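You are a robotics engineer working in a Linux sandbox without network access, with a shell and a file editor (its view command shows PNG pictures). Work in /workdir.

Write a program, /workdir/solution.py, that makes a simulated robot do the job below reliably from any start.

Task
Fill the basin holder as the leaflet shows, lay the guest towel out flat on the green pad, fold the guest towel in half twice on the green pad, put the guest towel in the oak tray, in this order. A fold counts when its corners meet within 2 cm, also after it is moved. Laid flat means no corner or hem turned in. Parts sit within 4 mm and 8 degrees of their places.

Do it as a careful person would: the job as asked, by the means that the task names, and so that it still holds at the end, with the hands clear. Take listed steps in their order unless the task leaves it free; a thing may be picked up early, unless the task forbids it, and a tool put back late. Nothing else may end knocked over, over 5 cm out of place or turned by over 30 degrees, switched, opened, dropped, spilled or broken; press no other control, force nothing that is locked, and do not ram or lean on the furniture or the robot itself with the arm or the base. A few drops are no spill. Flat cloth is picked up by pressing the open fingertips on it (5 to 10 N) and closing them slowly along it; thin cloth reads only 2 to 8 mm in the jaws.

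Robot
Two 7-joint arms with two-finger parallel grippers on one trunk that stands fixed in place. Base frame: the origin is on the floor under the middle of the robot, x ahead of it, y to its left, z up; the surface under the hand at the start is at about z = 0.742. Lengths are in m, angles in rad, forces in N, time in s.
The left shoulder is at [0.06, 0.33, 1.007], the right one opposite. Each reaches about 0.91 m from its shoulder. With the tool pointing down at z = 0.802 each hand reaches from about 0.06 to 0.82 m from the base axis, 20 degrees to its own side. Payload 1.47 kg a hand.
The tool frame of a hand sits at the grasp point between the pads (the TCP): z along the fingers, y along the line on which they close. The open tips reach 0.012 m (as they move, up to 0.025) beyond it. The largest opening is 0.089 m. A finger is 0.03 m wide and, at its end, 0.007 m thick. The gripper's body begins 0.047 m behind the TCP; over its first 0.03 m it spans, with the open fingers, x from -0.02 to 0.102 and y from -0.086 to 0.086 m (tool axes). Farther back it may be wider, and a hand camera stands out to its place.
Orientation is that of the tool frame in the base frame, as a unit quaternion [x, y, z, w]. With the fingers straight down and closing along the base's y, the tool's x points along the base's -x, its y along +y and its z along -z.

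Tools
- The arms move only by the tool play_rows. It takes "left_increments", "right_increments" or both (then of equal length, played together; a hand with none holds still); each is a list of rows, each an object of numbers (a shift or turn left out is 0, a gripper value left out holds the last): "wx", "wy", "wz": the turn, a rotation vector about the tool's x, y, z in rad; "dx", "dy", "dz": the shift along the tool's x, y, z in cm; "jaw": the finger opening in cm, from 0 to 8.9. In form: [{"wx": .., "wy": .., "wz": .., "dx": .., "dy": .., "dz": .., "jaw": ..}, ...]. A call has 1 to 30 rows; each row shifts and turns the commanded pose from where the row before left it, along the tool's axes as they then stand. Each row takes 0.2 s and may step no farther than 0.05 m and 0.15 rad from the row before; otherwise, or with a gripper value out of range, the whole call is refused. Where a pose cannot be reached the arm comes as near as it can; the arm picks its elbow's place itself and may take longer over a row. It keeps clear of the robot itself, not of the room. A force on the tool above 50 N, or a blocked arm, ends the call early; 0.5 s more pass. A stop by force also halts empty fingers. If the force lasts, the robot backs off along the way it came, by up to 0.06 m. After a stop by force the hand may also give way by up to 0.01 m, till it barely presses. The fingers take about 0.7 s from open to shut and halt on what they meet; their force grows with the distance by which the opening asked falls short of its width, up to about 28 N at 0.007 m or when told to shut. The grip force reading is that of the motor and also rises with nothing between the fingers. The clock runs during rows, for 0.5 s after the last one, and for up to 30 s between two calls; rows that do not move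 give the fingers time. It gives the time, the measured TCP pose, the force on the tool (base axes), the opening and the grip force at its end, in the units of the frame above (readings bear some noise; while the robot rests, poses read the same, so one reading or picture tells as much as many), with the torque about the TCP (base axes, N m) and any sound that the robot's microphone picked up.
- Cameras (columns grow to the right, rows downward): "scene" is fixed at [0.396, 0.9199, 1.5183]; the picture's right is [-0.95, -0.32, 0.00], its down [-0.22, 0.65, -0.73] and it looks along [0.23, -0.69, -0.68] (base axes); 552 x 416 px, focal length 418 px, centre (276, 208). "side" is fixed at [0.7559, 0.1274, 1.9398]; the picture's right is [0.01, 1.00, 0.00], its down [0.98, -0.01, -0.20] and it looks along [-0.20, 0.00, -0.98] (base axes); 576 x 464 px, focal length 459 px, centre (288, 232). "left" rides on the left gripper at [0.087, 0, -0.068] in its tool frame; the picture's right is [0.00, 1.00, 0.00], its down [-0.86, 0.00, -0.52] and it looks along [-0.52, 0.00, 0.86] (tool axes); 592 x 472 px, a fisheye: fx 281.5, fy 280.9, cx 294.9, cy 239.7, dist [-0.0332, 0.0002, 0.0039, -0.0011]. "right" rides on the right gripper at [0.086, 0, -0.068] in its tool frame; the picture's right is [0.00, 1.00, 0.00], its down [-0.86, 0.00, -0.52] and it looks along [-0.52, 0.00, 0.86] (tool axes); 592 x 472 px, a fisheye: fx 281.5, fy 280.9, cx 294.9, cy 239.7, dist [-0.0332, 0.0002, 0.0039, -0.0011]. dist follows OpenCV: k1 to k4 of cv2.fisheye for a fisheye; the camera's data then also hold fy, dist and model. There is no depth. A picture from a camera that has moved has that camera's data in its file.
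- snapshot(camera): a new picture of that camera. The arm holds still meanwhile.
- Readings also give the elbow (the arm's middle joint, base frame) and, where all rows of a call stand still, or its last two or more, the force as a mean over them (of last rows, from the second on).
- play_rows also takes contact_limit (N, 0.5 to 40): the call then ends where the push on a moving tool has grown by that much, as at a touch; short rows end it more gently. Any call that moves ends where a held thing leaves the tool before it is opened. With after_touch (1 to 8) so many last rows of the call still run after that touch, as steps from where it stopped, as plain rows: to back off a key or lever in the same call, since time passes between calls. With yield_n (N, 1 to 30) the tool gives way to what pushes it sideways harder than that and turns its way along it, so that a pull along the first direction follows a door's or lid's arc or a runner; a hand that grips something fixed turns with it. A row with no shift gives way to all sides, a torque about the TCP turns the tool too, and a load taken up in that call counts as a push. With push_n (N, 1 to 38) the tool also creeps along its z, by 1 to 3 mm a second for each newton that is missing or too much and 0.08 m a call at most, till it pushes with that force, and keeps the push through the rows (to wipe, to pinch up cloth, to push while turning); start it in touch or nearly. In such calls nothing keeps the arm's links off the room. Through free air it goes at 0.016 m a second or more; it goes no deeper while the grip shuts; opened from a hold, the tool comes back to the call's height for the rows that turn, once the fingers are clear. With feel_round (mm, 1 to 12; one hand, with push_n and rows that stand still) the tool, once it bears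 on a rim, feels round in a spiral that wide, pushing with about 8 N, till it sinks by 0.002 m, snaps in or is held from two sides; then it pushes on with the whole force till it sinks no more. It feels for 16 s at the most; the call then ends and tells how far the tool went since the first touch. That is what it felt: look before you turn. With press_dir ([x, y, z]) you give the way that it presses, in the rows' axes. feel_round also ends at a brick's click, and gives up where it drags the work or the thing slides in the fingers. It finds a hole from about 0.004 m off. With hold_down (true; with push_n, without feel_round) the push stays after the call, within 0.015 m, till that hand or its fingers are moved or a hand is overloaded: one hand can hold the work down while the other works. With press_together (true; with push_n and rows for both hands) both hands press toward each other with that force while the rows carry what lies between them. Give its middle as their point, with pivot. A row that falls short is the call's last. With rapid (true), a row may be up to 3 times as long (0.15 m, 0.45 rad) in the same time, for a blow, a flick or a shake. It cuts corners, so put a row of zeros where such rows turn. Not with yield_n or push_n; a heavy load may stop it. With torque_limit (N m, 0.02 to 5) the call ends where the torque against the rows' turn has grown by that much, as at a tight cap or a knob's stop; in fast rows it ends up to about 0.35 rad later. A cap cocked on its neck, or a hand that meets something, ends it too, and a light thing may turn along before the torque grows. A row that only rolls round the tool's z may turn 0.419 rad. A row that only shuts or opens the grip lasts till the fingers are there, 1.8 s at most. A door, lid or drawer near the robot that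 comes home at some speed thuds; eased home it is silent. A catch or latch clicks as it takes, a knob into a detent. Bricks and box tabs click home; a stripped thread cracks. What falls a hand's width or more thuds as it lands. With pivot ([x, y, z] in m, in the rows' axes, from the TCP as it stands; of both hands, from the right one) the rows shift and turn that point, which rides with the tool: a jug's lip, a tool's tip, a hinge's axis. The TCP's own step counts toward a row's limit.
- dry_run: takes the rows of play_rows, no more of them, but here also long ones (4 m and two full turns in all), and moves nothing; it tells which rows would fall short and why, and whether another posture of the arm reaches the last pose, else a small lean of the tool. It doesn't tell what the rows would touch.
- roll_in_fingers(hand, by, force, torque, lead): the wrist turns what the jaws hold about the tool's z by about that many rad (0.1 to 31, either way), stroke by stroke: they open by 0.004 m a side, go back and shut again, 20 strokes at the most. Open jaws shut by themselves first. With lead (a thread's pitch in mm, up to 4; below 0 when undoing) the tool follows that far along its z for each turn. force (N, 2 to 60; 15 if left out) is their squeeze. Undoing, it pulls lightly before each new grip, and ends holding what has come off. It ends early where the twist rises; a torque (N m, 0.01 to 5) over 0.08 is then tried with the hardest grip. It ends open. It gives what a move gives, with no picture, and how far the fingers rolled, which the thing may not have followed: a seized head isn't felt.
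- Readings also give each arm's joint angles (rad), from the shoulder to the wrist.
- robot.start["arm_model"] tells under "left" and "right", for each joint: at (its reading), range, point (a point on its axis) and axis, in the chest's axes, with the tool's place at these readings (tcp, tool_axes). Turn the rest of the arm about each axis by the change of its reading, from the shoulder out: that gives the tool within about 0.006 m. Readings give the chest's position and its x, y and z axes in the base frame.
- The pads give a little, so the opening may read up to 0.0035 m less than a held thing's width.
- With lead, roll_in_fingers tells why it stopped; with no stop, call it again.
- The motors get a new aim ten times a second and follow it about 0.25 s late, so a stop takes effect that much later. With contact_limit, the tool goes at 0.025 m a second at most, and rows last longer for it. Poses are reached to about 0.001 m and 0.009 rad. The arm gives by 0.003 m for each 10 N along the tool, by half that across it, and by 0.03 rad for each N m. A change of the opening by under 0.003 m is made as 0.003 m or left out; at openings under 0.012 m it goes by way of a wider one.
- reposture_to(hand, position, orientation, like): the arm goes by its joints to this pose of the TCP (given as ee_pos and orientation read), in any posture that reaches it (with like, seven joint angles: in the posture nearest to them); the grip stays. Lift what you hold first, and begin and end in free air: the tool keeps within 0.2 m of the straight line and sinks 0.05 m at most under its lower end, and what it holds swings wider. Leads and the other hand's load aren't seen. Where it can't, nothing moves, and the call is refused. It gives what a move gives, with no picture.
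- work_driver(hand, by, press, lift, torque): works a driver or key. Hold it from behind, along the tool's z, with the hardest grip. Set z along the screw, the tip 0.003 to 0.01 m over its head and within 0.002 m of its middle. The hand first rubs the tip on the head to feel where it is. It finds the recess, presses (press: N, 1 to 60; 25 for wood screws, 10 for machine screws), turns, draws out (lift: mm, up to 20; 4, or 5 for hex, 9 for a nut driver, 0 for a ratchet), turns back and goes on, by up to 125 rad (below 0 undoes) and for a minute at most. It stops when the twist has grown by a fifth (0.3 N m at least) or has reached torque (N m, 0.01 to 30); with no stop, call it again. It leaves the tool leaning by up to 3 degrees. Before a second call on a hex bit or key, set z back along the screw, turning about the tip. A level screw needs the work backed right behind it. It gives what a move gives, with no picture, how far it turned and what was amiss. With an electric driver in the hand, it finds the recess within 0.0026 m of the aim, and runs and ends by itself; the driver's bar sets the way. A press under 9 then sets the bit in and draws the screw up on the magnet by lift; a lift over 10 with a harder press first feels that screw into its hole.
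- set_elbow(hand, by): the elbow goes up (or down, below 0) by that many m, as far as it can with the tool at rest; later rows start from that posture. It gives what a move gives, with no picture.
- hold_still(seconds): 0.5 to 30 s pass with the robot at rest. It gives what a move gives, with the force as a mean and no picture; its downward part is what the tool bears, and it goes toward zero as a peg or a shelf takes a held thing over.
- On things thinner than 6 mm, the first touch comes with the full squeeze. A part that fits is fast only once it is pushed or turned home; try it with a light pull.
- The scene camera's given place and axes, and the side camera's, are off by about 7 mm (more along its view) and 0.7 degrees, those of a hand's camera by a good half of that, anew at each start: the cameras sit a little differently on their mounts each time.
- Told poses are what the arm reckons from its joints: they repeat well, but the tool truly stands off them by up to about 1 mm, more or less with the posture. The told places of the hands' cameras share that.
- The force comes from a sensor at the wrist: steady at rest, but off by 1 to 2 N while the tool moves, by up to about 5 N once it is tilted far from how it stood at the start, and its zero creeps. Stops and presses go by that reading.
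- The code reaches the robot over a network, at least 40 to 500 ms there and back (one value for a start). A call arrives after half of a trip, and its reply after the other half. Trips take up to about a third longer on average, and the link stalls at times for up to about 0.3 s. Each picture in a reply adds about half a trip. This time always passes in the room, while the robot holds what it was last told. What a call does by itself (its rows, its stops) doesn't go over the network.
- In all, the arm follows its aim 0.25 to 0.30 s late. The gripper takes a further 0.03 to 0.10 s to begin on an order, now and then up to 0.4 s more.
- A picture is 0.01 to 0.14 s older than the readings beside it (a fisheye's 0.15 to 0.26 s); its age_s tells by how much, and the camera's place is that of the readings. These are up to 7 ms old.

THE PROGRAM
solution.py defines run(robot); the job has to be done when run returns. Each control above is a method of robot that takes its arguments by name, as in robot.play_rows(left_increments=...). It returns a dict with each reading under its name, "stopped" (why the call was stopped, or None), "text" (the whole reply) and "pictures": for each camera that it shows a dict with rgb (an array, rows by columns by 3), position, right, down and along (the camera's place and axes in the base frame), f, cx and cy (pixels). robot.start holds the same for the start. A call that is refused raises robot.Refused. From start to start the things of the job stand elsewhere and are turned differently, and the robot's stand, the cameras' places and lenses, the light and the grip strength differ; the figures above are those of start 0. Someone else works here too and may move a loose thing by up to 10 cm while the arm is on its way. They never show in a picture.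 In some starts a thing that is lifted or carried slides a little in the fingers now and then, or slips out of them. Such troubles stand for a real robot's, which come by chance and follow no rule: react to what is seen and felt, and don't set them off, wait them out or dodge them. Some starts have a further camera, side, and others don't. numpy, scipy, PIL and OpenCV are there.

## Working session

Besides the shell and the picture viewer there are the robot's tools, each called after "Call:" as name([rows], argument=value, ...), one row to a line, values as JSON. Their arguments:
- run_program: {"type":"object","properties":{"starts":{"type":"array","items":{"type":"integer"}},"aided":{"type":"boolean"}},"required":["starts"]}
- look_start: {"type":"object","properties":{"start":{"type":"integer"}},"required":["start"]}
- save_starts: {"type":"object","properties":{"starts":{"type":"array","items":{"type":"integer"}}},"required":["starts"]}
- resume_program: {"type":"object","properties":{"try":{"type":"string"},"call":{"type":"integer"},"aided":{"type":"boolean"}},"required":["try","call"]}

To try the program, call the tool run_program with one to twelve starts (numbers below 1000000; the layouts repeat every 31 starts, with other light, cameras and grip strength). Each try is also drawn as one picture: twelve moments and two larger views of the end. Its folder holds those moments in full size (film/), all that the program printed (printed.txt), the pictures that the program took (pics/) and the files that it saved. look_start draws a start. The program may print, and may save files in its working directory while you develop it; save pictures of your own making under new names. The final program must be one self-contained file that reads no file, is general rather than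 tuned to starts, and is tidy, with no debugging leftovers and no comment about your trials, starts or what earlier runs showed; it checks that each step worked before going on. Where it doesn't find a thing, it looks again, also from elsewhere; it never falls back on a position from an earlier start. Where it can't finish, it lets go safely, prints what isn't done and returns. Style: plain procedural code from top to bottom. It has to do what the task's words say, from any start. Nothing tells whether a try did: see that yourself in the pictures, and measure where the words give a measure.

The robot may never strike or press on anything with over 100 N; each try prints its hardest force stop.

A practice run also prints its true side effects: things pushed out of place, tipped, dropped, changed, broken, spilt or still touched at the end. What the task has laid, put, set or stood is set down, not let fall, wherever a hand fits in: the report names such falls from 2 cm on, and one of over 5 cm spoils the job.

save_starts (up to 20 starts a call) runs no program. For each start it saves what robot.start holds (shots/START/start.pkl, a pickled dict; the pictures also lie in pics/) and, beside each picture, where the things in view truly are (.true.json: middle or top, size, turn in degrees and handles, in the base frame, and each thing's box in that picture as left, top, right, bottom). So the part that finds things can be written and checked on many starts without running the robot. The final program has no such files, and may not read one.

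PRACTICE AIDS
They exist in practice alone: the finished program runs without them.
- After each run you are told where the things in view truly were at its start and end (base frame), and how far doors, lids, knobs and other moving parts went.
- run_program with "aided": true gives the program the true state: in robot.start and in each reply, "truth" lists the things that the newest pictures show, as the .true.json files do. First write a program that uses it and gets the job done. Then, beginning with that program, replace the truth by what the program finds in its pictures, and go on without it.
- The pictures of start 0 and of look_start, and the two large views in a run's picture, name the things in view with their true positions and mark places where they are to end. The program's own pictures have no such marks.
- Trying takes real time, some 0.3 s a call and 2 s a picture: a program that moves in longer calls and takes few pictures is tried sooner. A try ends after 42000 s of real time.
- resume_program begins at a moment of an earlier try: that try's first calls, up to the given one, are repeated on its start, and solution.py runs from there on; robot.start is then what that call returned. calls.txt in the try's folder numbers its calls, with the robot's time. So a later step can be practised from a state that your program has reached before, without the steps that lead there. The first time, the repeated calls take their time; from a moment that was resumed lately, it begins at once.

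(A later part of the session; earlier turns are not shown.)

```bash
cd /workdir && cat dev/p2_camera.py dev/p3_see.py
```

```text
# ---------------------------------------------------------------- the hand cameras

def view_of(hand, picture):
    """A hand's picture with its colours as logs of red and blue over green, and the parts free of the gripper."""
    rgb = picture["rgb"].astype(np.float32)
    logs = np.log(cv2.GaussianBlur(rgb, (0, 0), 0.8) + 2)
    view = dict(picture, hand=hand, rgb=rgb, light=logs[..., 1], tint=logs[..., [0, 2]] - logs[..., 1:2])
    rows, columns = np.indices(rgb.shape[:2])
    inside = np.hypot(columns - view["cx"], rows - view["cy"]) < 1.02 * view["f"]
    body = rows > view["cy"] + 0.55 * view["f"]
    dark = (rgb.max(-1) < 62) & (rows > view["cy"]) & (np.abs(view["tint"]).max(-1) < 0.3)
    fingers = ndimage.binary_propagation(body, mask=body | ndimage.binary_opening(dark, iterations=2))
    fingers = cv2.morphologyEx(fingers.astype(np.uint8), cv2.MORPH_CLOSE, np.ones((11, 11), np.uint8))
    view["free"] = inside & (cv2.dilate(fingers, np.ones((9, 9), np.uint8)) == 0)
    green = view["free"] & (view["tint"][..., 0] < -0.09) & (view["tint"][..., 1] < -0.05) & (view["light"] > 4.2)
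    if green.sum() > 8000 or hand not in known["tint"]:
        known["tint"][hand] = np.median(view["tint"][green], axis=0) if green.any() else np.array([-0.21, -0.25])
    view["red"], view["blue"] = np.moveaxis(view["tint"] - known["tint"][hand], -1, 0).astype(np.float32)
    return view


def look(hand):
    return view_of(hand, call("snapshot", camera=hand)["pictures"][hand])


def camera_pose(view, mount=None):
    """The camera's place and axes, with its mount's error taken out."""
    mount = known["mount"].get(view["hand"], np.zeros(6)) if mount is None else mount
    axes = np.array([view["right"], view["down"], view["along"]], float).T
    return view["position"] + axes @ mount[:3], axes @ spin(mount[3:])


def bend(view, angle):
    k = view["dist"]
    return angle * (1 + angle ** 2 * (k[0] + angle ** 2 * (k[1] + angle ** 2 * (k[2] + angle ** 2 * k[3]))))


def project(view, points):
    """The pixels of points in the base frame."""
    origin, axes = camera_pose(view)
    x, y, z = np.moveaxis((np.asarray(points, float) - origin) @ axes, -1, 0)
    radius = np.hypot(x, y) + 1e-12
    scale = bend(view, np.minimum(np.arctan2(radius, z), 1.6)) / radius
    return np.stack([view["cx"] + view["f"] * scale * x, view["cy"] + view["fy"] * scale * y], -1)


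def rays(view, pixels, mount=None):
    """The camera's place and the directions in which it sees these pixels."""
    origin, axes = camera_pose(view, mount)
    pixels = np.asarray(pixels, float)
    x, y = (pixels[..., 0] - view["cx"]) / view["f"], (pixels[..., 1] - view["cy"]) / view["fy"]
    radius = np.hypot(x, y) + 1e-12
    angle = radius
    for _ in range(6):
        angle = angle + radius - bend(view, angle)
    return origin, np.stack([np.sin(angle) * x / radius, np.sin(angle) * y / radius, np.cos(angle)], -1) @ axes.T


def on_level(view, pixels, z, mount=None):
    """Where the pixels' rays meet the level z, as x and y."""
    origin, ways = rays(view, pixels, mount)
    return origin[:2] + ways[..., :2] * (z - origin[2]) / np.minimum(ways[..., 2:], -1e-3)


def sample(image, pixels):
    """An image's values at a two-dimensional array of pixels."""
    return cv2.remap(image.astype(np.float32), pixels.astype(np.float32), None, cv2.INTER_LINEAR)


def on_z(xy, z):
    return np.concatenate([xy, np.broadcast_to(z, np.shape(xy)[:-1])[..., None]], -1)


def largest(mask):
    labels, count = ndimage.label(mask)
    return labels == 1 + np.argmax(np.bincount(labels.ravel())[1:]) if count else np.zeros(mask.shape, bool)


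def pad_colour(view):
    return view["free"] & (np.abs(view["red"]) < 0.13) & (np.abs(view["blue"]) < 0.13)


def table_colour(view):
    return view["free"] & (np.abs(view["red"] - 0.3) < 0.06) & (np.abs(view["blue"] - 0.02) < 0.06)


# ---------------------------------------------------------------- the pad, and the cameras' mounts

def pad_axes(pad=None):
    yaw = (known["pad"] if pad is None else pad)[2]
    return np.array([heading(yaw), across(heading(yaw))]).T


def pad_point(x, y):
    """The point x beyond and y to the left of the pad's middle."""
    return known["pad"][:2] + pad_axes() @ [x, y]


def pad_local(xy):
    return (np.asarray(xy)[..., :2] - known["pad"][:2]) @ pad_axes()


def rough_pad(views):
    """The pad's middle and turn from the green in these views, or None."""
    grid = np.moveaxis(np.mgrid[0.15:1.15:0.004, -0.6:0.6:0.004], 0, -1)
    green = np.zeros(grid.shape[:2], bool)
    for view in views:
        green |= sample(pad_colour(view), project(view, on_z(grid, PAD_Z))) > 0.5
    green = largest(ndimage.binary_opening(green, np.ones((7, 7))))
    if green.sum() < 5000:
        return None
    middle, size, degrees = cv2.minAreaRect(grid[green].astype(np.float32))
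    if np.abs(np.sort(size) - 2 * PAD_HALF).max() > 0.05:
        return None
    return np.r_[middle, wrap(4 * np.radians(degrees)) / 4]


def pad_edge_pixels(view, width):
    """Pixels on the pad's edges, sought within width of where they should be, and each edge's normal."""
    offsets = np.linspace(-width, width, 41)
    spots, normals = [], []
    for normal in np.array([[1.0, 0], [-1, 0], [0, 1], [0, -1]]):
        reach = np.abs(across(normal)) @ PAD_HALF - 0.02
        for along in np.arange(-reach, reach, 0.008):
            spots.append(normal * PAD_HALF + along * across(normal))
            normals.append(normal)
    spots, normals = np.array(spots), np.array(normals)
    lines = known["pad"][:2] + (spots[:, None] + offsets[:, None] * normals[:, None]) @ pad_axes().T
    pixels = project(view, on_z(lines, PAD_Z))
    redness = sample(view["rgb"][..., 0], pixels)
    inner, outer = redness[:, :4].mean(1), redness[:, -4:].mean(1)
    good = (sample(pad_colour(view), pixels)[:, :4].min(1) > 0.9) & (sample(view["free"], pixels).min(1) > 0.9)
    good &= (sample(view["red"], pixels)[:, -3] > 0.22) & (sample(view["blue"], pixels)[:, -3] < 0.15) & (outer > 1.3 * inner)
    share = (redness - inner[:, None]) / (outer - inner + 1e-6)[:, None]
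    after = np.clip(np.argmax(share > 0.5, axis=1), 1, 40)
    each = np.arange(len(spots))
    part = (0.5 - share[each, after - 1]) / (share[each, after] - share[each, after - 1] + 1e-9)
    found = pixels[each, after - 1] + np.clip(part, 0, 1)[:, None] * (pixels[each, after] - pixels[each, after - 1])
    return found[good], normals[good]


def calibrate(views):
    """Fit the pad's place and the errors of the cameras' mounts to the pad's edges in these views."""
    def misses(values):
        out = [values[3:15] / np.tile([0.004] * 3 + [0.007] * 3, 2)]
        for view, (pixels, normals) in zip(views, edges):
            mount = values[3:9] if view["hand"] == "left" else values[9:15]
            seen = on_level(view, pixels, PAD_Z, mount)
            distance = np.linalg.norm(on_z(seen, PAD_Z) - view["position"], axis=1)
            local = (seen - values[:2]) @ pad_axes(values)
            beyond = (local * normals).sum(1) - np.abs(normals) @ PAD_HALF
            out.append(beyond / distance ** 2 * (view["position"][2] - PAD_Z) * view["f"])
        return np.concatenate(out)

    values = np.r_[known["pad"], np.zeros(12)]
    for width in (0.022, 0.012, 0.01):
        edges = [pad_edge_pixels(view, width) for view in views]
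        values = least_squares(misses, values, loss="soft_l1", f_scale=0.5, x_scale=0.003).x
        known["pad"], known["mount"] = values[:3], {"left": values[3:9], "right": values[9:15]}
    dbg("calibrated", np.round(values * 1000, 1).tolist(), [len(e[0]) for e in edges], np.median(np.abs(misses(values))))  #DBG


def find_pad():
    """Look at the pad with both hands from several sides, and give those views."""
    views = [view_of(hand, known["robot"].start["pictures"][hand]) for hand in HANDS]
    reposture("left", np.array([0.45, 0.30, 1.06]), tool(-0.5))
    reposture("right", np.array([0.45, -0.20, 1.06]), tool(0.4))
    for left, right in (((0.50, 0.16), (0.50, -0.16)), ((0.58, 0.28), (0.58, -0.04)), ((0.58, 0.04), (0.58, -0.28))):
        go({"left": [leaning("left", at(left, 1.06), 0.0, 0.2)], "right": [leaning("right", at(right, 1.06), 0.0, 0.2)]}, rest=1)
        views += [look(hand) for hand in HANDS]
        known["pad"] = rough_pad(views)
        if known["pad"] is not None:
            break
    else:
        raise Trouble("the green pad was not found")
    go({hand: [leaning(hand, at(pad_point(-0.06, SIDE[hand] * 0.2), 0.97), -SIDE[hand] * np.pi / 2)] for hand in HANDS}, rest=1)
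    return views + [look(hand) for hand in HANDS]


# ---------------------------------------------------------------- seeing rigid things

CELL = 0.002
CELLS = np.moveaxis(np.mgrid[0.2:1.1:CELL, -0.75:0.8:CELL], 0, -1)


def cell_of(xy):
    """The indices of the cells at these places."""
    index = np.clip(np.rint((np.asarray(xy)[..., :2] - CELLS[0, 0]) / CELL), 0, np.array(CELLS.shape[:2]) - 1).astype(int)
    return index[..., 0], index[..., 1]


def cells_near(xy, reach):
    (top, bottom), (first, last) = cell_of([xy[:2] - reach, xy[:2] + reach])
    return CELLS[top:bottom + 1, first:last + 1]


def map_table(views):
    """Note the cells that show bare table or pad, and those of the table that are clear of the leaflet."""
    bare, shown = 0.0, 0.0
    for view in views:
        pixels = project(view, on_z(CELLS, TABLE_Z))
        bare, shown = bare + sample(pad_colour(view) | table_colour(view), pixels), shown + sample(view["free"], pixels)
    bare = largest(ndimage.binary_opening(ndimage.binary_closing(bare > 0.5 * shown + 0.1, iterations=2), iterations=4))
    x, y = np.moveaxis(pad_local(CELLS), -1, 0)
    if "table" not in known:
        paper = (tinted(BEAKER, views, on_z(CELLS, TABLE_Z)) > 0.3) & (x > 0)
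        paper = ndimage.binary_opening(ndimage.binary_closing(paper, np.ones((21, 21))), np.ones((41, 41)))
        known["table"] = (x > -PAD_HALF[0] - 0.02) & (x < 0.42) & (y < np.percentile(y[bare & (x < 0)], 99) - 0.01) & ~paper
    known["bare"] = bare & known["table"]


def placed(frame, points):
    """Points given in a frame (origin, axes), in the base frame."""
    return frame[0] + np.asarray(points, float) @ frame[1].T


def within(frame, points):
    """Points of the base frame, in a frame."""
    return (np.asarray(points, float) - frame[0]) @ frame[1]


def level_at(xy):
    return PAD_Z if (np.abs(pad_local(xy)) < PAD_HALF).all() else TABLE_Z


def upright(xy, yaw=0.0):
    return at(xy, level_at(xy)), spin(yaw * UP)


def fallen(name, xy, yaw):
    """The frame of a part that lies with its middle at this place and its top toward yaw."""
    thickness, _, height = THINGS[name]["size"]
    return at(xy - heading(yaw) * height / 2, level_at(xy) + thickness / 2), spin(yaw * UP) @ spin([0, np.pi / 2, 0])


def lies(frame):
    return frame[1][2, 2] < 0.5


def middle_of(name, frame):
    return placed(frame, THINGS[name]["size"][2] / 2 * UP)


def ring(radius, z, angles, x=0.0):
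    """Points on a level circle, and its way at each."""
    return on_z([x, 0] + radius * heading(angles).T, z), on_z(heading(angles + np.pi / 2).T, 0.0)


def segment(a, b, count):
    """Points on a straight edge, clear of its ends, and its way at each."""
    a, b = np.array(a, float), np.array(b, float)
    return a + np.linspace(0.12, 0.88, count)[:, None] * (b - a), np.tile(unit(b - a), (count, 1))


def rectangle(length, width, z, x=0.0):
    corners = [(x + a * length / 2, b * width / 2, z) for a, b in ((1, 1), (-1, 1), (-1, -1), (1, -1))]
    return [segment(a, b, 4 + int(np.hypot(a[0] - b[0], a[1] - b[1]) / 0.008)) for a, b in zip(corners, np.roll(corners, 1, 0))]


def round_edges(thing, eye):
    (foot, low), (waist, high), (top, height) = thing["rings"]
    facing, arc = bearing(eye), np.linspace(-1, 1, 12)
    edges = [ring(top, height, facing + np.pi + np.linspace(-1, 1, 24) * (3.0 if top > 0.02 else 1.6))]
    if eye[2] < height:
        edges = [ring(top, height, facing + 1.1 * arc)]
    if np.hypot(*eye[:2]) > 1.5 * waist + 0.15 * abs(eye[2]):
        graze = np.arccos(waist / np.hypot(*eye[:2]))
        edges += [segment(at(foot * heading(side), low), at(waist * heading(side), high), 12) for side in (facing - graze, facing + graze)]
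        edges.append(ring(foot, low, facing + np.pi * (eye[2] < 0) + 1.1 * arc))
        edges += [ring(waist, z, facing + 0.8 * arc[::2] + 0.07) for z in thing.get("label", ())]
    return edges


def soap_edges(thing, eye):
    """The edges of the faces that look toward the eye, and those of the label."""
    half, middle = np.array(thing["size"]) / 2, thing["size"][2] / 2 * UP
    edges = []
    for axis in range(3):
        first, second = np.eye(3)[axis - 1], np.eye(3)[axis - 2]
        for normals in ((a * first, b * second) for a in (1, -1) for b in (1, -1)):
            centre, reach = middle + sum(normals) * half, np.eye(3)[axis] * half
            if max(normal @ unit(eye - centre) for normal in normals) > 0.15:
                edges.append(segment(centre - reach, centre + reach, 4 + int(half[axis] / 0.004)))
    if abs(unit(eye - middle)[0]) > 0.4:
        edges += [segment((np.sign(eye[0]) * half[0], -0.02, z), (np.sign(eye[0]) * half[0], 0.02, z), 8) for z in thing["label"]]
    return edges


def edges_of(name, eye):
    """Points on the edges that a thing shows to an eye, and the edges' ways, all in the thing's frame."""
    thing = THINGS[name]
    if name in PARTS:
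        edges = soap_edges(thing, eye) if name == SOAP else round_edges(thing, eye)
    else:
        edges = rectangle(*thing["size"])
    for part in PARTS if name == HOLDER else ():
        socket, bore, height = THINGS[part]["socket"], THINGS[part]["bore"], thing["size"][2]
        if part not in known["seated"]:
            edges += rectangle(*bore, height, socket) if part == SOAP else [ring(bore / 2, height, np.arange(16) * np.pi / 8, socket)]
    return np.concatenate([points for points, _ in edges]), np.concatenate([ways for _, ways in edges])


def spine(name, frame):
    """Points along a part's middle line."""
    return placed(frame, np.linspace(0.006, THINGS[name]["size"][2] - 0.004, 9)[:, None] * UP)


def unhidden(eye, points, but):
    """Which of these points no other part hides from the eye."""
    clear = np.ones(len(points), bool)
    sights = points - eye
    for name in PARTS:
        if name != but and name in known["frames"]:
            balls = spine(name, known["frames"][name]) - eye
            share = np.clip(balls @ sights.T / (sights ** 2).sum(1), 0, 1)
            gaps = np.linalg.norm(share[..., None] * sights - balls[:, None], axis=-1)
            clear &= gaps.min(0) > THINGS[name]["size"][1] / 2 + 0.002
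    if but in known["seated"]:
        clear &= points[:, 2] > TABLE_Z + THINGS[HOLDER]["size"][2] + 0.003
    return clear


def likeness(view, name, pixels):
    """From 0 to 1, how much each of these pixels has a thing's tint."""
    red, blue, red_spread, blue_spread = THINGS[name]["tint"]
    off = ((sample(view["red"], pixels) - red) / red_spread) ** 2 + ((sample(view["blue"], pixels) - blue) / blue_spread) ** 2
    return np.exp(-off ** 2)


def match_edges(view, name, frame, reach):
    """For a thing's edge points in a view: those points, the edge pixels within reach, the normals, the contrasts."""
    eye = camera_pose(view)[0]
    local, ways = edges_of(name, within(frame, eye))
    points = placed(frame, local)
    pixels = project(view, points)
    normals = across((project(view, points + 1e-4 * ways @ frame[1].T) - pixels).T).T
    normals /= np.linalg.norm(normals, axis=1, keepdims=True) + 1e-12
    width = 1.5 + reach * view["f"] / np.linalg.norm(points - eye, axis=1).mean()
    offsets = np.arange(-width - 2, width + 2.1, 0.25)
    lines = pixels[:, None] + offsets[:, None] * normals[:, None]
    colours = sample(view["rgb"], lines)
    change = ndimage.gaussian_filter1d(colours, 3.0, axis=1, order=1) * 4 / (colours.mean((1, 2))[:, None, None] + 15)
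    slope = np.linalg.norm(change - 0.6 * change.mean(-1, keepdims=True), axis=-1)
    peaks = (slope >= np.roll(slope, 1, 1)) & (slope > np.roll(slope, -1, 1)) & (np.abs(offsets) <= width)
    own = 0.4 + ndimage.maximum_filter1d(likeness(view, name, lines), 21, axis=1)
    best = np.argmax(peaks * own * np.sqrt(slope) * np.exp(-0.7 * (offsets / width) ** 2), axis=1)
    each = np.arange(len(points))
    seen = (sample(view["free"], lines).min(1) > 0.9) & unhidden(eye, points, name)
    return local[seen], lines[each, best][seen], normals[seen], (slope * peaks)[each, best][seen]


def fit(name, views, frame, freedom, reaches=(0.005, 0.003, 0.001)):
    """Move a frame till the thing's edges lie on those in the views. Gives it, and how well they match, from 0 to 1.

    Each row of freedom is a shift and a turn in the base frame, of the size that may be expected."""
    def moved(values):
        twist = values @ freedom
        return frame[0] + twist[:3], spin(twist[3:]) @ frame[1]

    def misses(values):
        now = moved(values)
        return np.concatenate([((project(view, placed(now, local)) - found) * normals).sum(1)
                               for view, (local, found, normals, _) in zip(views, matches)])

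    values = np.zeros(len(freedom))
    for reach in reaches:
        matches = [match_edges(view, name, moved(values), reach) for view in views]
        weights = np.minimum(1, np.concatenate([match[3] for match in matches]) / 0.03)
        if len(weights) < 12:
            return frame, 0.0
        values = least_squares(lambda values: np.r_[weights * misses(values), 0.5 * values], values,
                               loss="cauchy", f_scale=0.4 + 250 * reach, max_nfev=15).x
    return moved(values), np.mean(weights * np.exp(-(misses(values) / 1.2) ** 4))


def on_table(name, frame):
    """The ways in which a thing on the table can be off."""
    sizes = [0.005, 0.005, 0.0005 * (name == HOLDER), 0, 0, 0.1 * ("rings" not in THINGS[name] or lies(frame))]
    return np.diag(sizes)[np.flatnonzero(sizes)]


def tinted(name, views, points):
    """For each of a two-dimensional array of points, how much it has the thing's tint in the views that show it."""
    total, count = 0.0, 0.2
    for view in views:
        pixels = project(view, points)
        shown = sample(view["free"], pixels)
        if points.size < 100:
            shown = shown * unhidden(camera_pose(view)[0], points.reshape(-1, 3), name).reshape(shown.shape)
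        total, count = total + shown * likeness(view, name, pixels), count + shown
    return total / count


def shows_tint(name, views, frame):
    """How much a thing's top has its tint, if it is in this frame."""
    length, width, height = THINGS[name]["size"]
    marks = [(0, 0, height - 0.003), (0, 0, height - 0.007)]
    if name == BEAKER:
        marks = ring(width / 2 - 0.001, height, np.arange(12) * np.pi / 6)[0]
    if name not in PARTS:
        marks = [(x, y * (width / 2 - 0.004), height) for x in np.linspace(-0.45, 0.45, 8) * length for y in (1, -1)]
    return np.percentile(tinted(name, views, placed(frame, [marks])), 70)


def spots(name, views, cells, level, half, count):
    """The places and turns at which a level rectangle, disc or rim best explains a thing's tint over these cells."""
    prints = (tinted(name, views, on_z(cells, TABLE_Z + level)) * known["table"][cell_of(cells)]).astype(np.float32)
    reach = int(np.linalg.norm(half) / CELL) + 8
    grid = np.moveaxis(np.mgrid[-reach:reach + 1, -reach:reach + 1], 0, -1) * CELL
    yaws, scores = np.arange(0, np.pi, 0.006 / max(half)) if len(half) == 2 else [0.0], []
    for yaw in yaws:
        local = np.abs(grid @ np.array([heading(yaw), across(heading(yaw))]).T)
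        beyond = (local - half).max(-1) if len(half) == 2 else np.linalg.norm(local, axis=-1) - half[0]
        inside, halo = beyond < -0.001, (beyond > 0.004) & (beyond < 0.013)
        if name == BEAKER and len(half) == 1:
            inside = np.abs(beyond - 0.001) < 0.0013
        scores.append(cv2.filter2D(prints, -1, inside / inside.sum() - halo / halo.sum(), borderType=cv2.BORDER_CONSTANT))
    turns, scores, found = np.argmax(scores, axis=0), np.max(scores, axis=0), []
    while len(found) < count and scores.max() > 0.15:
        best = np.unravel_index(scores.argmax(), scores.shape)
        found.append((cells[best], yaws[turns[best]]))
        scores[np.linalg.norm(cells - cells[best], axis=-1) < max(half)] = 0
    return found


def verified(name, views, guess, reaches=(0.005, 0.003, 0.001)):
    """A guess at a thing's frame after fitting, and its merit: how well the edges match, if the tint is right."""
    frame, match = fit(name, views, guess, on_table(name, guess), reaches)
    return frame, match * min(1, shows_tint(name, views, frame) / 0.4)


def locate(name, views, cells):
    """The frame of a thing that stands or lies over these cells, or None."""
    thing = THINGS[name]
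    length, width, height = thing["size"]
    half = [thing["rings"][2][0]] if "rings" in thing else [length / 2, width / 2]
    guesses = [upright(xy, yaw + turn) for xy, yaw in spots(name, views, cells, height - 0.001, half, 4)
               for turn in ((0, np.pi) if name == HOLDER else (0,))]
    if name in PARTS:
        guesses += [fallen(name, xy, yaw + turn) for xy, yaw in spots(name, views, cells, length * 0.7, [height / 2, width / 2], 2)
                    for turn in np.arange(0, 6, np.pi / 2 if name == SOAP else np.pi)]
    results = [verified(name, views, guess) for guess in guesses]
    frame, merit = max(results, key=lambda result: result[1] - 0.05 * lies(result[0]), default=(None, 0))
    dbg("locate", name, frame and (frame[0], lies(frame)), sorted([(round(m, 2), int(lies(f))) for f, m in results])[::-1][:3])  #DBG
    known["last"] = results  #DBG
    return frame if merit > 0.45 else None
```

```bash
cd /workdir && cat dev/p3_holder.py dev/e10.py dev/dbg.py dev/lg.sh dev/build.sh
```

```text
# ---------------------------------------------------------------- planning grips

OVER_ALL = TABLE_Z + 0.122  # above every part, in the holder or not
WIDE = 0.088


def hand_points(width):
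    """Points on the hand's outside in the tool frame, at this opening."""
    tip, half = tip_reach(width), width / 2
    fingers = [(x, side * (half + y), tip - back) for x in (-0.016, 0, 0.016) for side in (1, -1)
               for y, back in ((0, 0), (0.008, 0), (0, 0.02), (0.014, 0.02), (0.026, 0.04), (0.041, 0.058))]
    body = [(x, y, -0.047) for x in np.linspace(-0.02, 0.102, 8) for y in np.linspace(-1, 1, 9) * (half + 0.041 if x < 0.03 else 0.05)]
    wrist = [(*(0.048 * heading(angle)), z) for angle in np.arange(12) * np.pi / 6 for z in (-0.08, -0.12, -0.16, -0.2, -0.25)]
    return np.array(fingers + body + wrist)


def clearance(points, but):
    """How far these points keep from all things but the one named."""
    least = 1.0
    for name, frame in known["frames"].items():
        if name != but:
            size, local = np.array(THINGS[name]["size"]), within(frame, points)
            beside = np.abs(local[:, :2]) - size[:2] / 2
            beside = np.hypot(*local[:, :2].T) - size[0] / 2 if "rings" in THINGS[name] else beside.max(1)
            least = min(least, np.maximum(beside, np.abs(local[:, 2] - size[2] / 2) - size[2] / 2).min())
    return least


def best_pose(name, point, yaws, pitch, width, depth, facing=None):
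    """The cheapest pose at this pitch that has the point so deep between the pads, and its cost; None if there is none.

    Poses with the camera turned away from the place facing cost more."""
    best, least = None, np.inf
    for yaw in yaws:
        axes = tool(yaw, pitch)
        tcp = point - depth * axes[:, 2]
        roll = abs(roll_of("left", tcp, axes))
        if roll < 2.85 and in_reach("left", tcp, axes) and in_reach("left", tcp + 0.125 * UP, axes):
            points = placed((tcp, axes), hand_points(width))
            room = clearance(points, name)
            cost = 0.03 * roll + 40 * max(0, 0.012 - room) + 0.5 * abs(pitch)
            cost += 0 if facing is None else max(0, heading(yaw) @ (point - facing)[:2])
            if room > 0.002 and points[:, 2].min() > level_at(point) and cost < least:
                best, least = (tcp, axes), cost
    return best, least


def grip_yaws(name, frame, narrow):
    """The turns of the hand in which it can hold a standing part."""
    if "rings" in THINGS[name]:
        return np.arange(24) * np.pi / 12
    return bearing(frame[1][:, 0]) + narrow * np.pi / 2 + np.array([0, np.pi])


def plan_move(name, goal, tips=False, narrow=False):
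    """The poses for taking a part and for standing it in the frame goal, and its width; or None.

    With tips it is held by its top between the fingertips; with narrow, by its narrow way."""
    thing, frame = THINGS[name], known["frames"][name]
    width = 2 * thing["rings"][2][0] if tips and "rings" in thing else thing["size"][0 if narrow else 1]
    height, depth = (thing["size"][2] - 0.009, 0.016) if tips else (thing["grip"], 0.01)
    ways = [(grip_yaws(name, frame, narrow), pitch, pitch) for pitch in np.r_[0, np.arange(-0.3, 1.2, 0.1)]]
    if lies(frame):
        top, height = bearing(frame[1][:, 2]), min(height, thing["size"][2] - 0.014)
        ways = [([top], pitch, pitch + np.pi / 2) for pitch in (-0.35, -0.5)]
        ways += [([top + np.pi], pitch, pitch - np.pi / 2) for pitch in (0.8, 0.95)]
    best, least = None, np.inf
    for yaws, pitch, last_pitch in ways:
        deep = depth
        if lies(frame):
            deep = max(depth, 0.025 + (0.016 * abs(np.sin(pitch)) + 0.001 - thing["size"][0] / 2) / np.cos(pitch))
        take, cost = best_pose(name, placed(frame, height * UP), yaws, pitch, width + 0.02, deep)
        if cost < least and deep < 0.03:
            leave, more = best_pose(name, placed(goal, height * UP), grip_yaws(name, goal, narrow), last_pitch, width + 0.012, deep,
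                                    known["frames"][HOLDER][0])
            if cost + more < least and inverse("left", *leave) is not None:
                best, least = (take, leave, width), cost + more
    return best


def seat_of(name):
    holder = known["frames"][HOLDER]
    return placed(holder, [THINGS[name]["socket"], 0, SOCKET_FLOOR]), holder[1]


def free_places(name, reach=0.52):
    """Frames of bare places near the holder and at about this reach, the best first."""
    room = ndimage.distance_transform_edt(known["bare"]) * CELL
    for other, frame in known["frames"].items():
        if other != name:
            size = np.array(THINGS[other]["size"])
            room = np.minimum(room, (np.abs(within(frame, on_z(CELLS, TABLE_Z + 0.01)) - size[2] / 2 * UP) - size / 2).max(-1))
    step = np.abs((np.abs(pad_local(CELLS)) - PAD_HALF).max(-1))
    merit = np.minimum(room, 0.08) - 0.1 * np.abs(np.linalg.norm(CELLS - shoulder("left")[:2], axis=-1) - reach)
    merit -= 0.03 * np.linalg.norm(CELLS - known["frames"][HOLDER][0][:2], axis=-1) + (step < 0.04) + (room < 0.04)
    places = []
    while len(places) < 12 and (not places or merit.max() > -0.5):
        xy = CELLS[np.unravel_index(merit.argmax(), merit.shape)]
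        places.append(upright(xy, outward("left", xy)))
        merit[np.linalg.norm(CELLS - xy, axis=-1) < 0.05] = -9
    return places


# ---------------------------------------------------------------- finding the holder and the parts

def hover(point, axes):
    """The pose straight over this one with the whole hand above all parts."""
    return point + UP * max(0.0, OVER_ALL - placed((point, axes), hand_points(0.05))[:, 2].min()), axes


def rise(hands):
    """Lift empty hands above all parts and bring their elbows up."""
    low = {hand: [hover(*known["aim"][hand])] for hand in hands if hover(*known["aim"][hand])[0][2] > aimed(hand)[2] + 0.003}
    if low:
        move(low, speed=0.12)
    for hand in hands:
        if abs(known["reply"][hand + "_joint angles"][2]) > 0.7:
            reposture(hand, *known["aim"][hand])


def side_views(turn=0):
    """Look over the table's left side from three places, other ones at each turn."""
    views = []
    for x, y, yaw, lean in ((0.62, 0.24, 0.0, 0.45), (0.53, 0.47, 0.0, 0.45), (0.45, 0.38, -1.2, 0.2)):
        rise(["left"])
        point = np.array([x, y, 1.06]) + 0.05 * at(heading(2.0 * turn) * (turn > 0), 0)
        go({"left": [(point, tool(yaw + 0.5 * np.sin(2.0 * turn), lean))]}, jaw=WIDE, rest=2)
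        views.append(look("left"))
    return views


def close_view(point, axes):
    """Look at a point from just above all parts, with the fingers wide open."""
    rise(["left"])
    go({"left": [hover(point - 0.08 * axes[:, 2], axes)]}, jaw=WIDE, rest=3)
    return look("left")


def note(name, frame):
    """Keep a thing's frame. With the holder's go those of the parts in it, and the place where it belongs."""
    if name == HOLDER:
        frame = at(frame[0], np.clip(frame[0][2], TABLE_Z, PAD_Z)), frame[1]
        if HOLDER not in known["frames"] or np.linalg.norm(frame[0] - known["frames"][HOLDER][0]) > 0.025:
            known["home"] = frame
    known["frames"][name] = frame
    known["frames"].update({part: seat_of(part) for part in known["seated"]})


def track(name, views, reach=0.2):
    """Bring a thing's frame up to date, seeking it within reach if it has moved. Gives how far it was off, or None."""
    old = known["frames"][name]
    frame, merit = verified(name, views, old, (0.003, 0.002, 0.001))
    dbg("track", name, frame[0] - old[0], round(merit, 2))  #DBG
    if merit < (0.7 if name == HOLDER else 0.5):
        other = locate(name, views, cells_near(old[0], reach))
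        if other is not None and verified(name, views, other, (0.001,))[1] > merit + 0.1:
            frame = other
        elif merit < 0.45:
            return None
    note(name, frame)
    return np.linalg.norm(placed(frame, np.diag(THINGS[name]["size"]) / 2) - placed(old, np.diag(THINGS[name]["size"]) / 2), axis=1).max()


def is_seated(name, views):
    """Whether the views show this part standing at the bottom of its socket."""
    seat = seat_of(name)
    frame, match = fit(name, views, seat, np.diag([0.001, 0.001, 0.004, 0.02, 0.02, 0.02]), (0.003, 0.002, 0.001))
    dbg("seated?", name, frame[0] - seat[0], round(match, 2), round(float(shows_tint(name, views, frame)), 2))  #DBG
    return match > 0.45 and shows_tint(name, views, frame) > 0.25 and frame[0][2] - seat[0][2] < 0.007


def take_stock(views=()):
    """Find the holder and the parts, looking again from elsewhere for those that are missed."""
    cells, views = cells_near(pad_point(0.03, 0.36), 0.43), list(views)
    for turn in range(3):
        views += side_views(turn) if turn or not views else []
        map_table(views)
        if HOLDER not in known["frames"] or track(HOLDER, views, 0.4) is None:
            holder = locate(HOLDER, views, cells)
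            if holder is None:
                continue
            note(HOLDER, holder)
        known["seated"] = [name for name in PARTS if is_seated(name, views)]
        for name in PARTS:
            known["frames"].pop(name, None)
            frame = seat_of(name) if name in known["seated"] else locate(name, views, cells)
            if frame is not None:
                note(name, frame)
        dbg_truth("stock")  #DBG
        if all(name in known["frames"] for name in PARTS):
            return
    if HOLDER not in known["frames"]:
        raise Trouble("the holder was not found")


# ---------------------------------------------------------------- filling the holder

def take_part(name, goal, **way):
    """Look at a part from close by and grip it. Gives the tool axes for standing it in the frame goal."""
    for _ in range(4):
        plan = plan_move(name, goal, **way)
        if plan is None:
            raise Trouble("there is no way to grip the %s" % name)
        (point, axes), leave, width = plan
        dbg("plan", name, [(p[0], round(bearing(p[1][:, 0]), 2), round(np.arcsin(p[1][2, 0]), 2)) for p in plan[:2]])  #DBG
        before, view = known["frames"][name], close_view(point, axes)
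        off = track(name, [view])
        if off is None:
            raise Trouble("the %s is no longer where it was" % name)
        if off < 0.006:
            break
    else:
        raise Trouble("the %s does not stay in its place" % name)
    frame = known["frames"][name]
    point, axes = placed(frame, within(before, point)), frame[1] @ before[1].T @ axes
    go({"left": [hover(point, axes)]}, jaw=width + 0.02, speed=0.12, rest=1)
    go({"left": [at(point, min(aimed("left")[2], point[2] + 0.04))]}, speed=0.1)
    if not move({"left": [point]}, contact_limit=6.0) and aimed("left")[2] > point[2] + 0.004:
        raise Trouble("the fingers met something on their way to the %s" % name)
    set_jaws(["left"], 0.0)
    if abs(opening("left") + 0.001 - width) > 0.005:
        raise Trouble("the fingers missed the %s" % name)
    turn = axes.T @ frame[1]
    known["held"] = dict(name=name, width=width, offset=within(pose("left"), frame[0]) * [1, 0, 1], turn=turn)
    del known["frames"][name]
    look("left"); dbg_truth("gripped %.4f" % opening("left"), name)  #DBG
    return leave[1]


def held_frame(hand_pose=None):
    """The frame of the part in the hand, if that is in this pose."""
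    point, axes = hand_pose or pose("left")
    return point + axes @ known["held"]["offset"], axes @ known["held"]["turn"]


def still_held():
    return "held" in known and abs(opening("left") + 0.001 - known["held"]["width"]) < 0.011


def check_hold(view):
    """Make sure that the part is still in the fingers, and note it if it has slid."""
    name, (point, axes), old = known["held"]["name"], pose("left"), held_frame()
    if not still_held():
        raise Trouble("the %s slipped out of the fingers" % name)
    freedom = np.array([[*(0.002 * axes[:, 0]), 0, 0, 0], [*(0.0005 * axes[:, 1]), 0, 0, 0], [*(0.002 * axes[:, 2]), 0, 0, 0],
                        0.05 * np.r_[np.cross(axes[:, 1], old[0] - point), axes[:, 1]]])
    frame, match = max((fit(name, [view], old, freedom, reaches) for reaches in ((0.002, 0.001), (0.01, 0.005, 0.002, 0.001))), key=lambda result: result[1])
    shift = np.linalg.norm(project(view, spine(name, frame)) - project(view, spine(name, old)), axis=1).max()
    dbg("hold", axes.T @ (frame[0] - old[0]), round(turn_between(old[1], frame[1]) @ old[1].T @ axes[:, 1], 2), round(match, 2), "px", round(shift, 1))  #DBG
    if match > 0.5 and shift > 8:
        known["held"].update(offset=within((point, axes), frame[0]), turn=axes.T @ frame[1])
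    dbg_truth("hold", name)  #DBG


def pose_for(foot, axes):
    """The hand's pose, nearest to these axes, that has the held part upright with its foot at this point."""
    axes = Rotation.align_vectors([UP], [axes @ known["held"]["turn"][:, 2]])[0].as_matrix() @ axes
    return foot - axes @ known["held"]["offset"], axes


def carry_over(xy, axes):
    """Lift the held part no higher than the things on its way ask for, and bring it over this place."""
    name, (point, now) = known["held"]["name"], known["aim"]["left"]
    if lies(held_frame()):
        go({"left": [at(point, OVER_ALL + 0.09)]}, speed=0.1)
        go({"left": [pose_for(at(xy, OVER_ALL + 0.03), axes)]}, speed=0.15, rest=3)
        return
    start = held_frame((point, now))[0]
    end = pose_for(at(xy, start[2]), axes)
    turn = roll_of("left", *end) + outward("left", end[0]) - roll_of("left", point, now) - outward("left", point)
    radius, height = THINGS[name]["size"][1] / 2, THINGS[name]["size"][2]
    outside = np.concatenate([ring(radius, z, np.arange(12) * np.pi / 6)[0] for z in (0, height / 2, height)])
    for z in (TABLE_Z + 0.046, TABLE_Z + 0.065, TABLE_Z + 0.1, OVER_ALL):
        way = [pose_for(at(start[:2] + share * (xy - start[:2]), z), spin(share * turn * UP) @ now) for share in np.linspace(0, 1, 25)]
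        rooms = [clearance(np.r_[placed(stop, hand_points(known["held"]["width"])), placed(held_frame(stop), outside)], name) for stop in way]
        if min(rooms) > min(0.013, 0.9 * rooms[0], 0.9 * rooms[-1]) and min(rooms) > 0.006:
            break
    dbg("carry at", round(z - TABLE_Z, 3), round(min(rooms), 3))  #DBG
    go({"left": [at(point, way[0][0][2])]}, speed=0.07)
    go({"left": way[6:-1:6] + [pose_for(at(xy, z), axes)]}, speed=0.15, ease=True, rest=3)


def lower_till_touch(z, limit):
    """Lower the held part till it bears on something, its foot no farther than to z. Tells whether it does."""
    move({"left": [aimed("left", (z - held_frame()[0][2]) * UP)]}, speed=0.02, contact_limit=limit)
    return "changed by as much" in (known["reply"]["stopped"] or "")


def open_and_rise():
    """Let go of the part that stands in place, and lift the hand off it."""
    set_jaws(["left"], min(WIDE, known.pop("held")["width"] + 0.012))
    go({"left": [aimed("left", 0.025 * UP)]}, speed=0.06)
    rise(["left"])


def set_down(goal, axes):
    """Stand the held part on a free place."""
    carry_over(goal[0][:2], axes)
    check_hold(look("left"))
    go({"left": [pose_for(goal[0] + 0.025 * UP, axes)]}, speed=0.1)
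    if not lower_till_touch(goal[0][2] - 0.012, 3.0) and still_held():
        raise Trouble("the %s found no footing" % known["held"]["name"])
    open_and_rise()


def aim_at_socket(name, axes):
    """Bring the held part's foot just over its socket by sight. The tool axes are given in the holder's frame."""
    for _ in range(4):
        view = look("left")
        check_hold(view)
        known["frames"][name] = held_frame()
        off = track(HOLDER, [view])
        del known["frames"][name]
        if off is None:
            raise Trouble("the holder is no longer where it was")
        seat, holder_axes = seat_of(name)
        if off > 0.008:
            carry_over(seat[:2], holder_axes @ axes)
            continue
        high = held_frame()[0][2] > TABLE_Z + 0.07
        go({"left": [pose_for(at(seat, held_frame()[0][2]), holder_axes @ axes), pose_for(at(seat, TABLE_Z + 0.042), holder_axes @ axes)]},
           speed=0.08, rest=3 if high else 1)
        if not high:
            return
    raise Trouble("the holder does not stay in its place")


def insert(name, axes):
    """Carry the held part over its socket, and push it home."""
    carry_over(seat_of(name)[0][:2], axes)
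    axes = known["frames"][HOLDER][1].T @ axes
    for twist in (0.0, 0.035, -0.035):
        aim_at_socket(name, spin(twist * UP) @ axes)
        floor = seat_of(name)[0][2]
        bears = lower_till_touch(floor - 0.008, 6.0)
        look("left"); dbg_truth("pushed %.4f" % (held_frame()[0][2] - floor), name)  #DBG
        if held_frame()[0][2] > floor + 0.012:
            play({"left": [{"dz": 0.0}] * 10}, push_n=8.0, feel_round=4.0, press_dir=(-pose("left")[1][2]).tolist())
            known["aim"]["left"] = pose("left")
            dbg_truth("felt %.4f" % (held_frame()[0][2] - floor), name)  #DBG
        if floor + 0.002 < held_frame()[0][2] < floor + 0.017:
            bears = lower_till_touch(floor - 0.006, 8.0)
        if not still_held() or bears and held_frame()[0][2] < floor + 0.012:
            open_and_rise()
            return
        go({"left": [aimed("left", (TABLE_Z + 0.046 - held_frame()[0][2]) * UP)]}, speed=0.04, rest=3)
    raise Trouble("the %s does not go into its socket" % name)


def move_aside(name):
    """Stand a part where it can be gripped for its socket: it lies, or it is hemmed in or far away."""
    ways = [dict()] if lies(known["frames"][name]) else [dict(), dict(narrow=True), dict(tips=True), dict(tips=True, narrow=True)]
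    for way in ways:
        for goal in free_places(name, 0.62 if len(ways) == 1 else 0.52):
            if plan_move(name, goal, **way):
                set_down(goal, take_part(name, goal, **way))
                return
    raise Trouble("there is no way to grip the %s" % name)


def put_in_holder(name):
    """One try at bringing a part into its socket, or at least to where it can be gripped for that."""
    if name not in known["frames"]:
        raise Trouble("the %s was not found" % name)
    if lies(known["frames"][name]) or plan_move(name, seat_of(name)) is None:
        move_aside(name)
        take_stock()
        return
    insert(name, take_part(name, seat_of(name)))
    known["seated"].append(name)
    note(name, seat_of(name))
    middle = (seat_of(name)[0] + known["frames"][HOLDER][0]) / 2
    view = close_view(middle + 0.05 * UP, known["aim"]["left"][1])
    dbg_truth("released", name)  #DBG
    if track(HOLDER, [view]) is None or not is_seated(name, [view]):
        raise Trouble("the %s is not seen in its socket" % name)


def free_the_hand():
    """After a mishap: set down what the left hand still holds, or else open it and lift it."""
    known["aim"]["left"] = pose("left")
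    if still_held():
        goal = free_places(known["held"]["name"])[0]
        pitch = np.arcsin(pose_for(goal[0], known["aim"]["left"][1])[1][2, 0])
        set_down(goal, tool(outward("left", goal[0]), pitch))
    else:
        known.pop("held", None)
        set_jaws(["left"], min(WIDE, opening("left") + 0.012))
    rise(["left"])


def fill_holder(views):
    take_stock(views)
    for _ in range(16):
        missing = [name for name in PARTS if name not in known["seated"]]
        if not missing:
            return
        try:
            put_in_holder(missing[0])
        except Trouble as trouble:
            print("Trying again, as", trouble)
            dbg("TROUBLE", trouble)  #DBG
            free_the_hand()
            take_stock()
    if len(known["seated"]) < len(PARTS):
        raise Trouble("not all parts could be put in the holder")


def holder_side(frame):
    """How far to the left of the pad's middle the holder begins."""
    length, width, _ = THINGS[HOLDER]["size"]
    return pad_local(placed(frame, [(a * length / 2, b * width / 2, 0) for a in (1, -1) for b in (1, -1)]))[:, 1].min()


def make_room():
    """If the holder stands on the pad, slide it aside by its end, no farther than it may be off its place."""
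    frame, home = known["frames"][HOLDER], known["home"]
    if holder_side(frame) > 0.245:
        return
    goals = [(at(home[0][:2] + shift * pad_axes()[:, 1], frame[0][2]), spin(turn * UP) @ home[1])
             for shift in np.arange(0.0, 0.0421, 0.007) for turn in np.linspace(-0.36, 0.36, 13)]
    goal = max(goals, key=lambda goal: min(holder_side(goal), 0.26) - 0.02 * np.linalg.norm(turn_between(frame[1], goal[1]))
               - 0.1 * np.linalg.norm(goal[0] - frame[0]))
    yaws = bearing(frame[1][:, 0]) + np.array([0, np.pi])
    del known["frames"][SOAP]
    grip, _ = min((best_pose(HOLDER, placed(frame, [0.108, 0, 0.027]), yaws, pitch, WIDE, 0.002) for pitch in np.arange(-0.3, 0.8, 0.1)),
                  key=lambda result: result[1])
    note(HOLDER, frame)
    dbg("nudge", holder_side(frame), holder_side(goal), grip)  #DBG
    if grip is None:
        return
    if (track(HOLDER, [close_view(*grip)]) or 1.0) > 0.004:
        raise Trouble("the holder has moved")
    go({"left": [hover(*grip), grip[0] + 0.04 * UP]}, speed=0.1)
    go({"left": [grip[0]]}, contact_limit=6.0)
    set_jaws(["left"], 0.0)
    if abs(opening("left") - THINGS[HOLDER]["size"][1]) < 0.005:
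        move({"left": [(placed(goal, within(frame, grip[0])) + 0.001 * UP, goal[1] @ frame[1].T @ grip[1])]}, speed=0.02, contact_limit=20.0)
        known["frames"][HOLDER] = placed(pose("left"), within(grip, frame[0])), spin(wrap(bearing(pose("left")[1][:, 0]) - bearing(grip[1][:, 0])) * UP) @ frame[1]
    set_jaws(["left"], WIDE)
    rise(["left"])
    dbg_truth("nudged", HOLDER)  #DBG


def run(robot):
    wake(robot)
    if "truth" in robot.start: _D['truth'].update({t['name']:t for t in robot.start['truth']})
    try:
        views=find_pad()
        go({'right':[(np.array([0.4,-0.4,1.02]),tool(0.0))]})
        more=side_views(); calibrate(views+more)
        fill_holder([v for v in views if v['hand']=='left']+more)
        make_room(); take_stock(); dbg('END',known['seated'],holder_side(known['frames'][HOLDER]))
    except Trouble as e: dbg('FAILED',e); print('FAILED',e)
import time as _time, pickle as _pickle
_D={'t0':_time.time(),'n':0,'truth':{}}
def dbg(*a):
    np.set_printoptions(precision=3,suppress=True,linewidth=200)
    with open('log.txt','a') as f: print(f"[{known['reply']['time']:.0f}/{_time.time()-_D['t0']:.0f} c{_D['n']}]",*a,file=f)
def dbg_reply(control,r):
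    _D['n']+=1
    if 'left_ee_pos' in r:
        with open('joints.txt','a') as f: print(_D['n'],control,*[f"{h[0]} {np.round(r[h+'_ee_pos'],2).tolist()} {np.round(r[h+'_joint angles'],2).tolist()} e{r[h+'_elbow'][2]:.2f}".replace(', ',',') for h in HANDS],file=f)
    if 'truth' in r: _D['truth'].update({t['name']:t for t in r['truth']})
    if control=='snapshot':
        with open('snaps.txt','a') as f: print(repr(dict(n=_D['n'],pose={h:[x.tolist() for x in pose(h)] for h in HANDS},open={h:opening(h) for h in HANDS},truth=[{k:v for k,v in t.items() if k not in('box','size')} for t in r.get('truth',[])],held={k:np.asarray(v).tolist() for k,v in known.get('held',{}).items()},frames={k:[x.tolist() for x in v] for k,v in known['frames'].items()},seated=known['seated'])),file=f)
    for line in r['text'].split('\n'):
        if not line.startswith(('time','left_','right_','chest','left joints','right joints','taken','stops so far')): dbg('   !',control,line[:150])
def dbg_state(tag,hands=None):
    r=known['reply'];t=_D['truth'].get('guest towel',{})
    dbg(tag,*[f"{h[0]}{np.round(r[h+'_ee_pos'],3).tolist()} F{r[h+'_force']} o{r[h+'_opening']*1000:.1f}" for h in (hands or HANDS)])
    if t: dbg('      T',str(t['own_corners']).replace(' ','').replace('0.','.'),t['lies_open'],t['top_z'],{k:v for k,v in t.items() if k not in('own_corners','lies_open','top_z','name','corners','centre','box')} or '')
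def dbg_image(tag,im):
    cv2.imwrite(f"d{_D['n']:03d}_{tag}.png",np.ascontiguousarray(np.clip(im,0,255).astype(np.uint8)[...,::-1]))
def dbg_dump(tag,obj):
    _pickle.dump(obj,open(f"d{_D['n']:03d}_{tag}.pkl",'wb'))


def dbg_map(cells):
    im=np.zeros(cells.shape+(3,),np.uint8); im[cells]=(170,100,190)
    px=lambda p:(int(round((p[1]-CELLS[0,0,1])/CELL)),int(round((p[0]-CELLS[0,0,0])/CELL)))
    cv2.polylines(im,[np.array([px(pad_point(a*PAD_HALF[0],b*PAD_HALF[1])) for a,b in((1,1),(1,-1),(-1,-1),(-1,1))])],True,(0,160,0),1)
    if cells.sum()>500:
        for t in tips_of(cells): cv2.circle(im,px(t['place']),3,(255,255,0),-1)
    for c in _D['truth'].get('guest towel',{}).get('own_corners',[]): cv2.circle(im,px(c),6,(0,255,255),1)
    dbg_image('map',im[::-1,::-1][70:420,60:560]); dbg_state('seen',[]) 


def dbg_fit(*a): pass
_N={'toothbrush tube':'tube','tooth beaker':'beak','mouthwash bottle':'blue','hand cream bottle':'pink','wrapped soap':'soap','basin holder':'hold'}
def dbg_truth(tag,name=None):
    out=[]
    for n in ([name] if name else _N):
        t=_D['truth'].get(n)
        f=held_frame() if known.get('held',{}).get('name')==n else known['frames'].get(n)
        if not t: continue
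        e='?' if f is None else np.round(1000*(placed(f,[0,0,THINGS[n]['size'][2]/2])-t['centre'])).astype(int).tolist()
        out.append(f"{_N[n]}{e}"+(f" tilt{t['tilt']} foot{t['foot_top_z'][0]}" if name or t['tilt']>3 else '')+(f" yaw{(np.degrees(bearing(f[1][:,0]))-t['yaw']+90)%180-90:.1f}" if f is not None and n in(SOAP,HOLDER) else ''))
    dbg(tag,'ERR',*out)
#!/bin/bash
# lg.sh rundir [from] [to]: compact log
python3 - "$@" <<'P'
import sys,re
L=open(f'/workdir/runs/{sys.argv[1]}/log.txt').read().split('\n')
a=int(sys.argv[2]) if len(sys.argv)>2 else 0; b=int(sys.argv[3]) if len(sys.argv)>3 else 9999
skip=False;out=[]
for l in L:
    m=re.match(r'\[(\d+)/(\d+) c(\d+)\] (.*)',l)
    if not m:
        if l and out and not skip: out[-1]+=' '+l.strip()[:150]
        continue
    if not a<=int(m[3])<=b: skip=True; continue
    t=m[4].replace('np.float64','').replace('array','').replace(', ',',').replace('0.','.')
    t=re.sub(r'(\.\d{3})\d+',r'\1',t)
    if t.strip().startswith('T '):
        if not skip: out[-1]+=' '+t.strip()
        continue
    skip=t.startswith(('above','opened')) 
    if t.startswith('seen'): t='seen'
    if not skip: out.append(f'{m[1]}s c{m[3]} '+t.strip()[:170])
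print('\n'.join(out))
P
#!/bin/bash
# usage: build.sh [final] files...
cd /workdir
if [ "$1" = final ]; then shift; cat dev/p0_head.py "$@" | grep -v '#DBG' > solution.py
else cat dev/p0_head.py dev/dbg.py "$@" > solution.py; fi
python3 -m py_compile solution.py && wc -l solution.py
```

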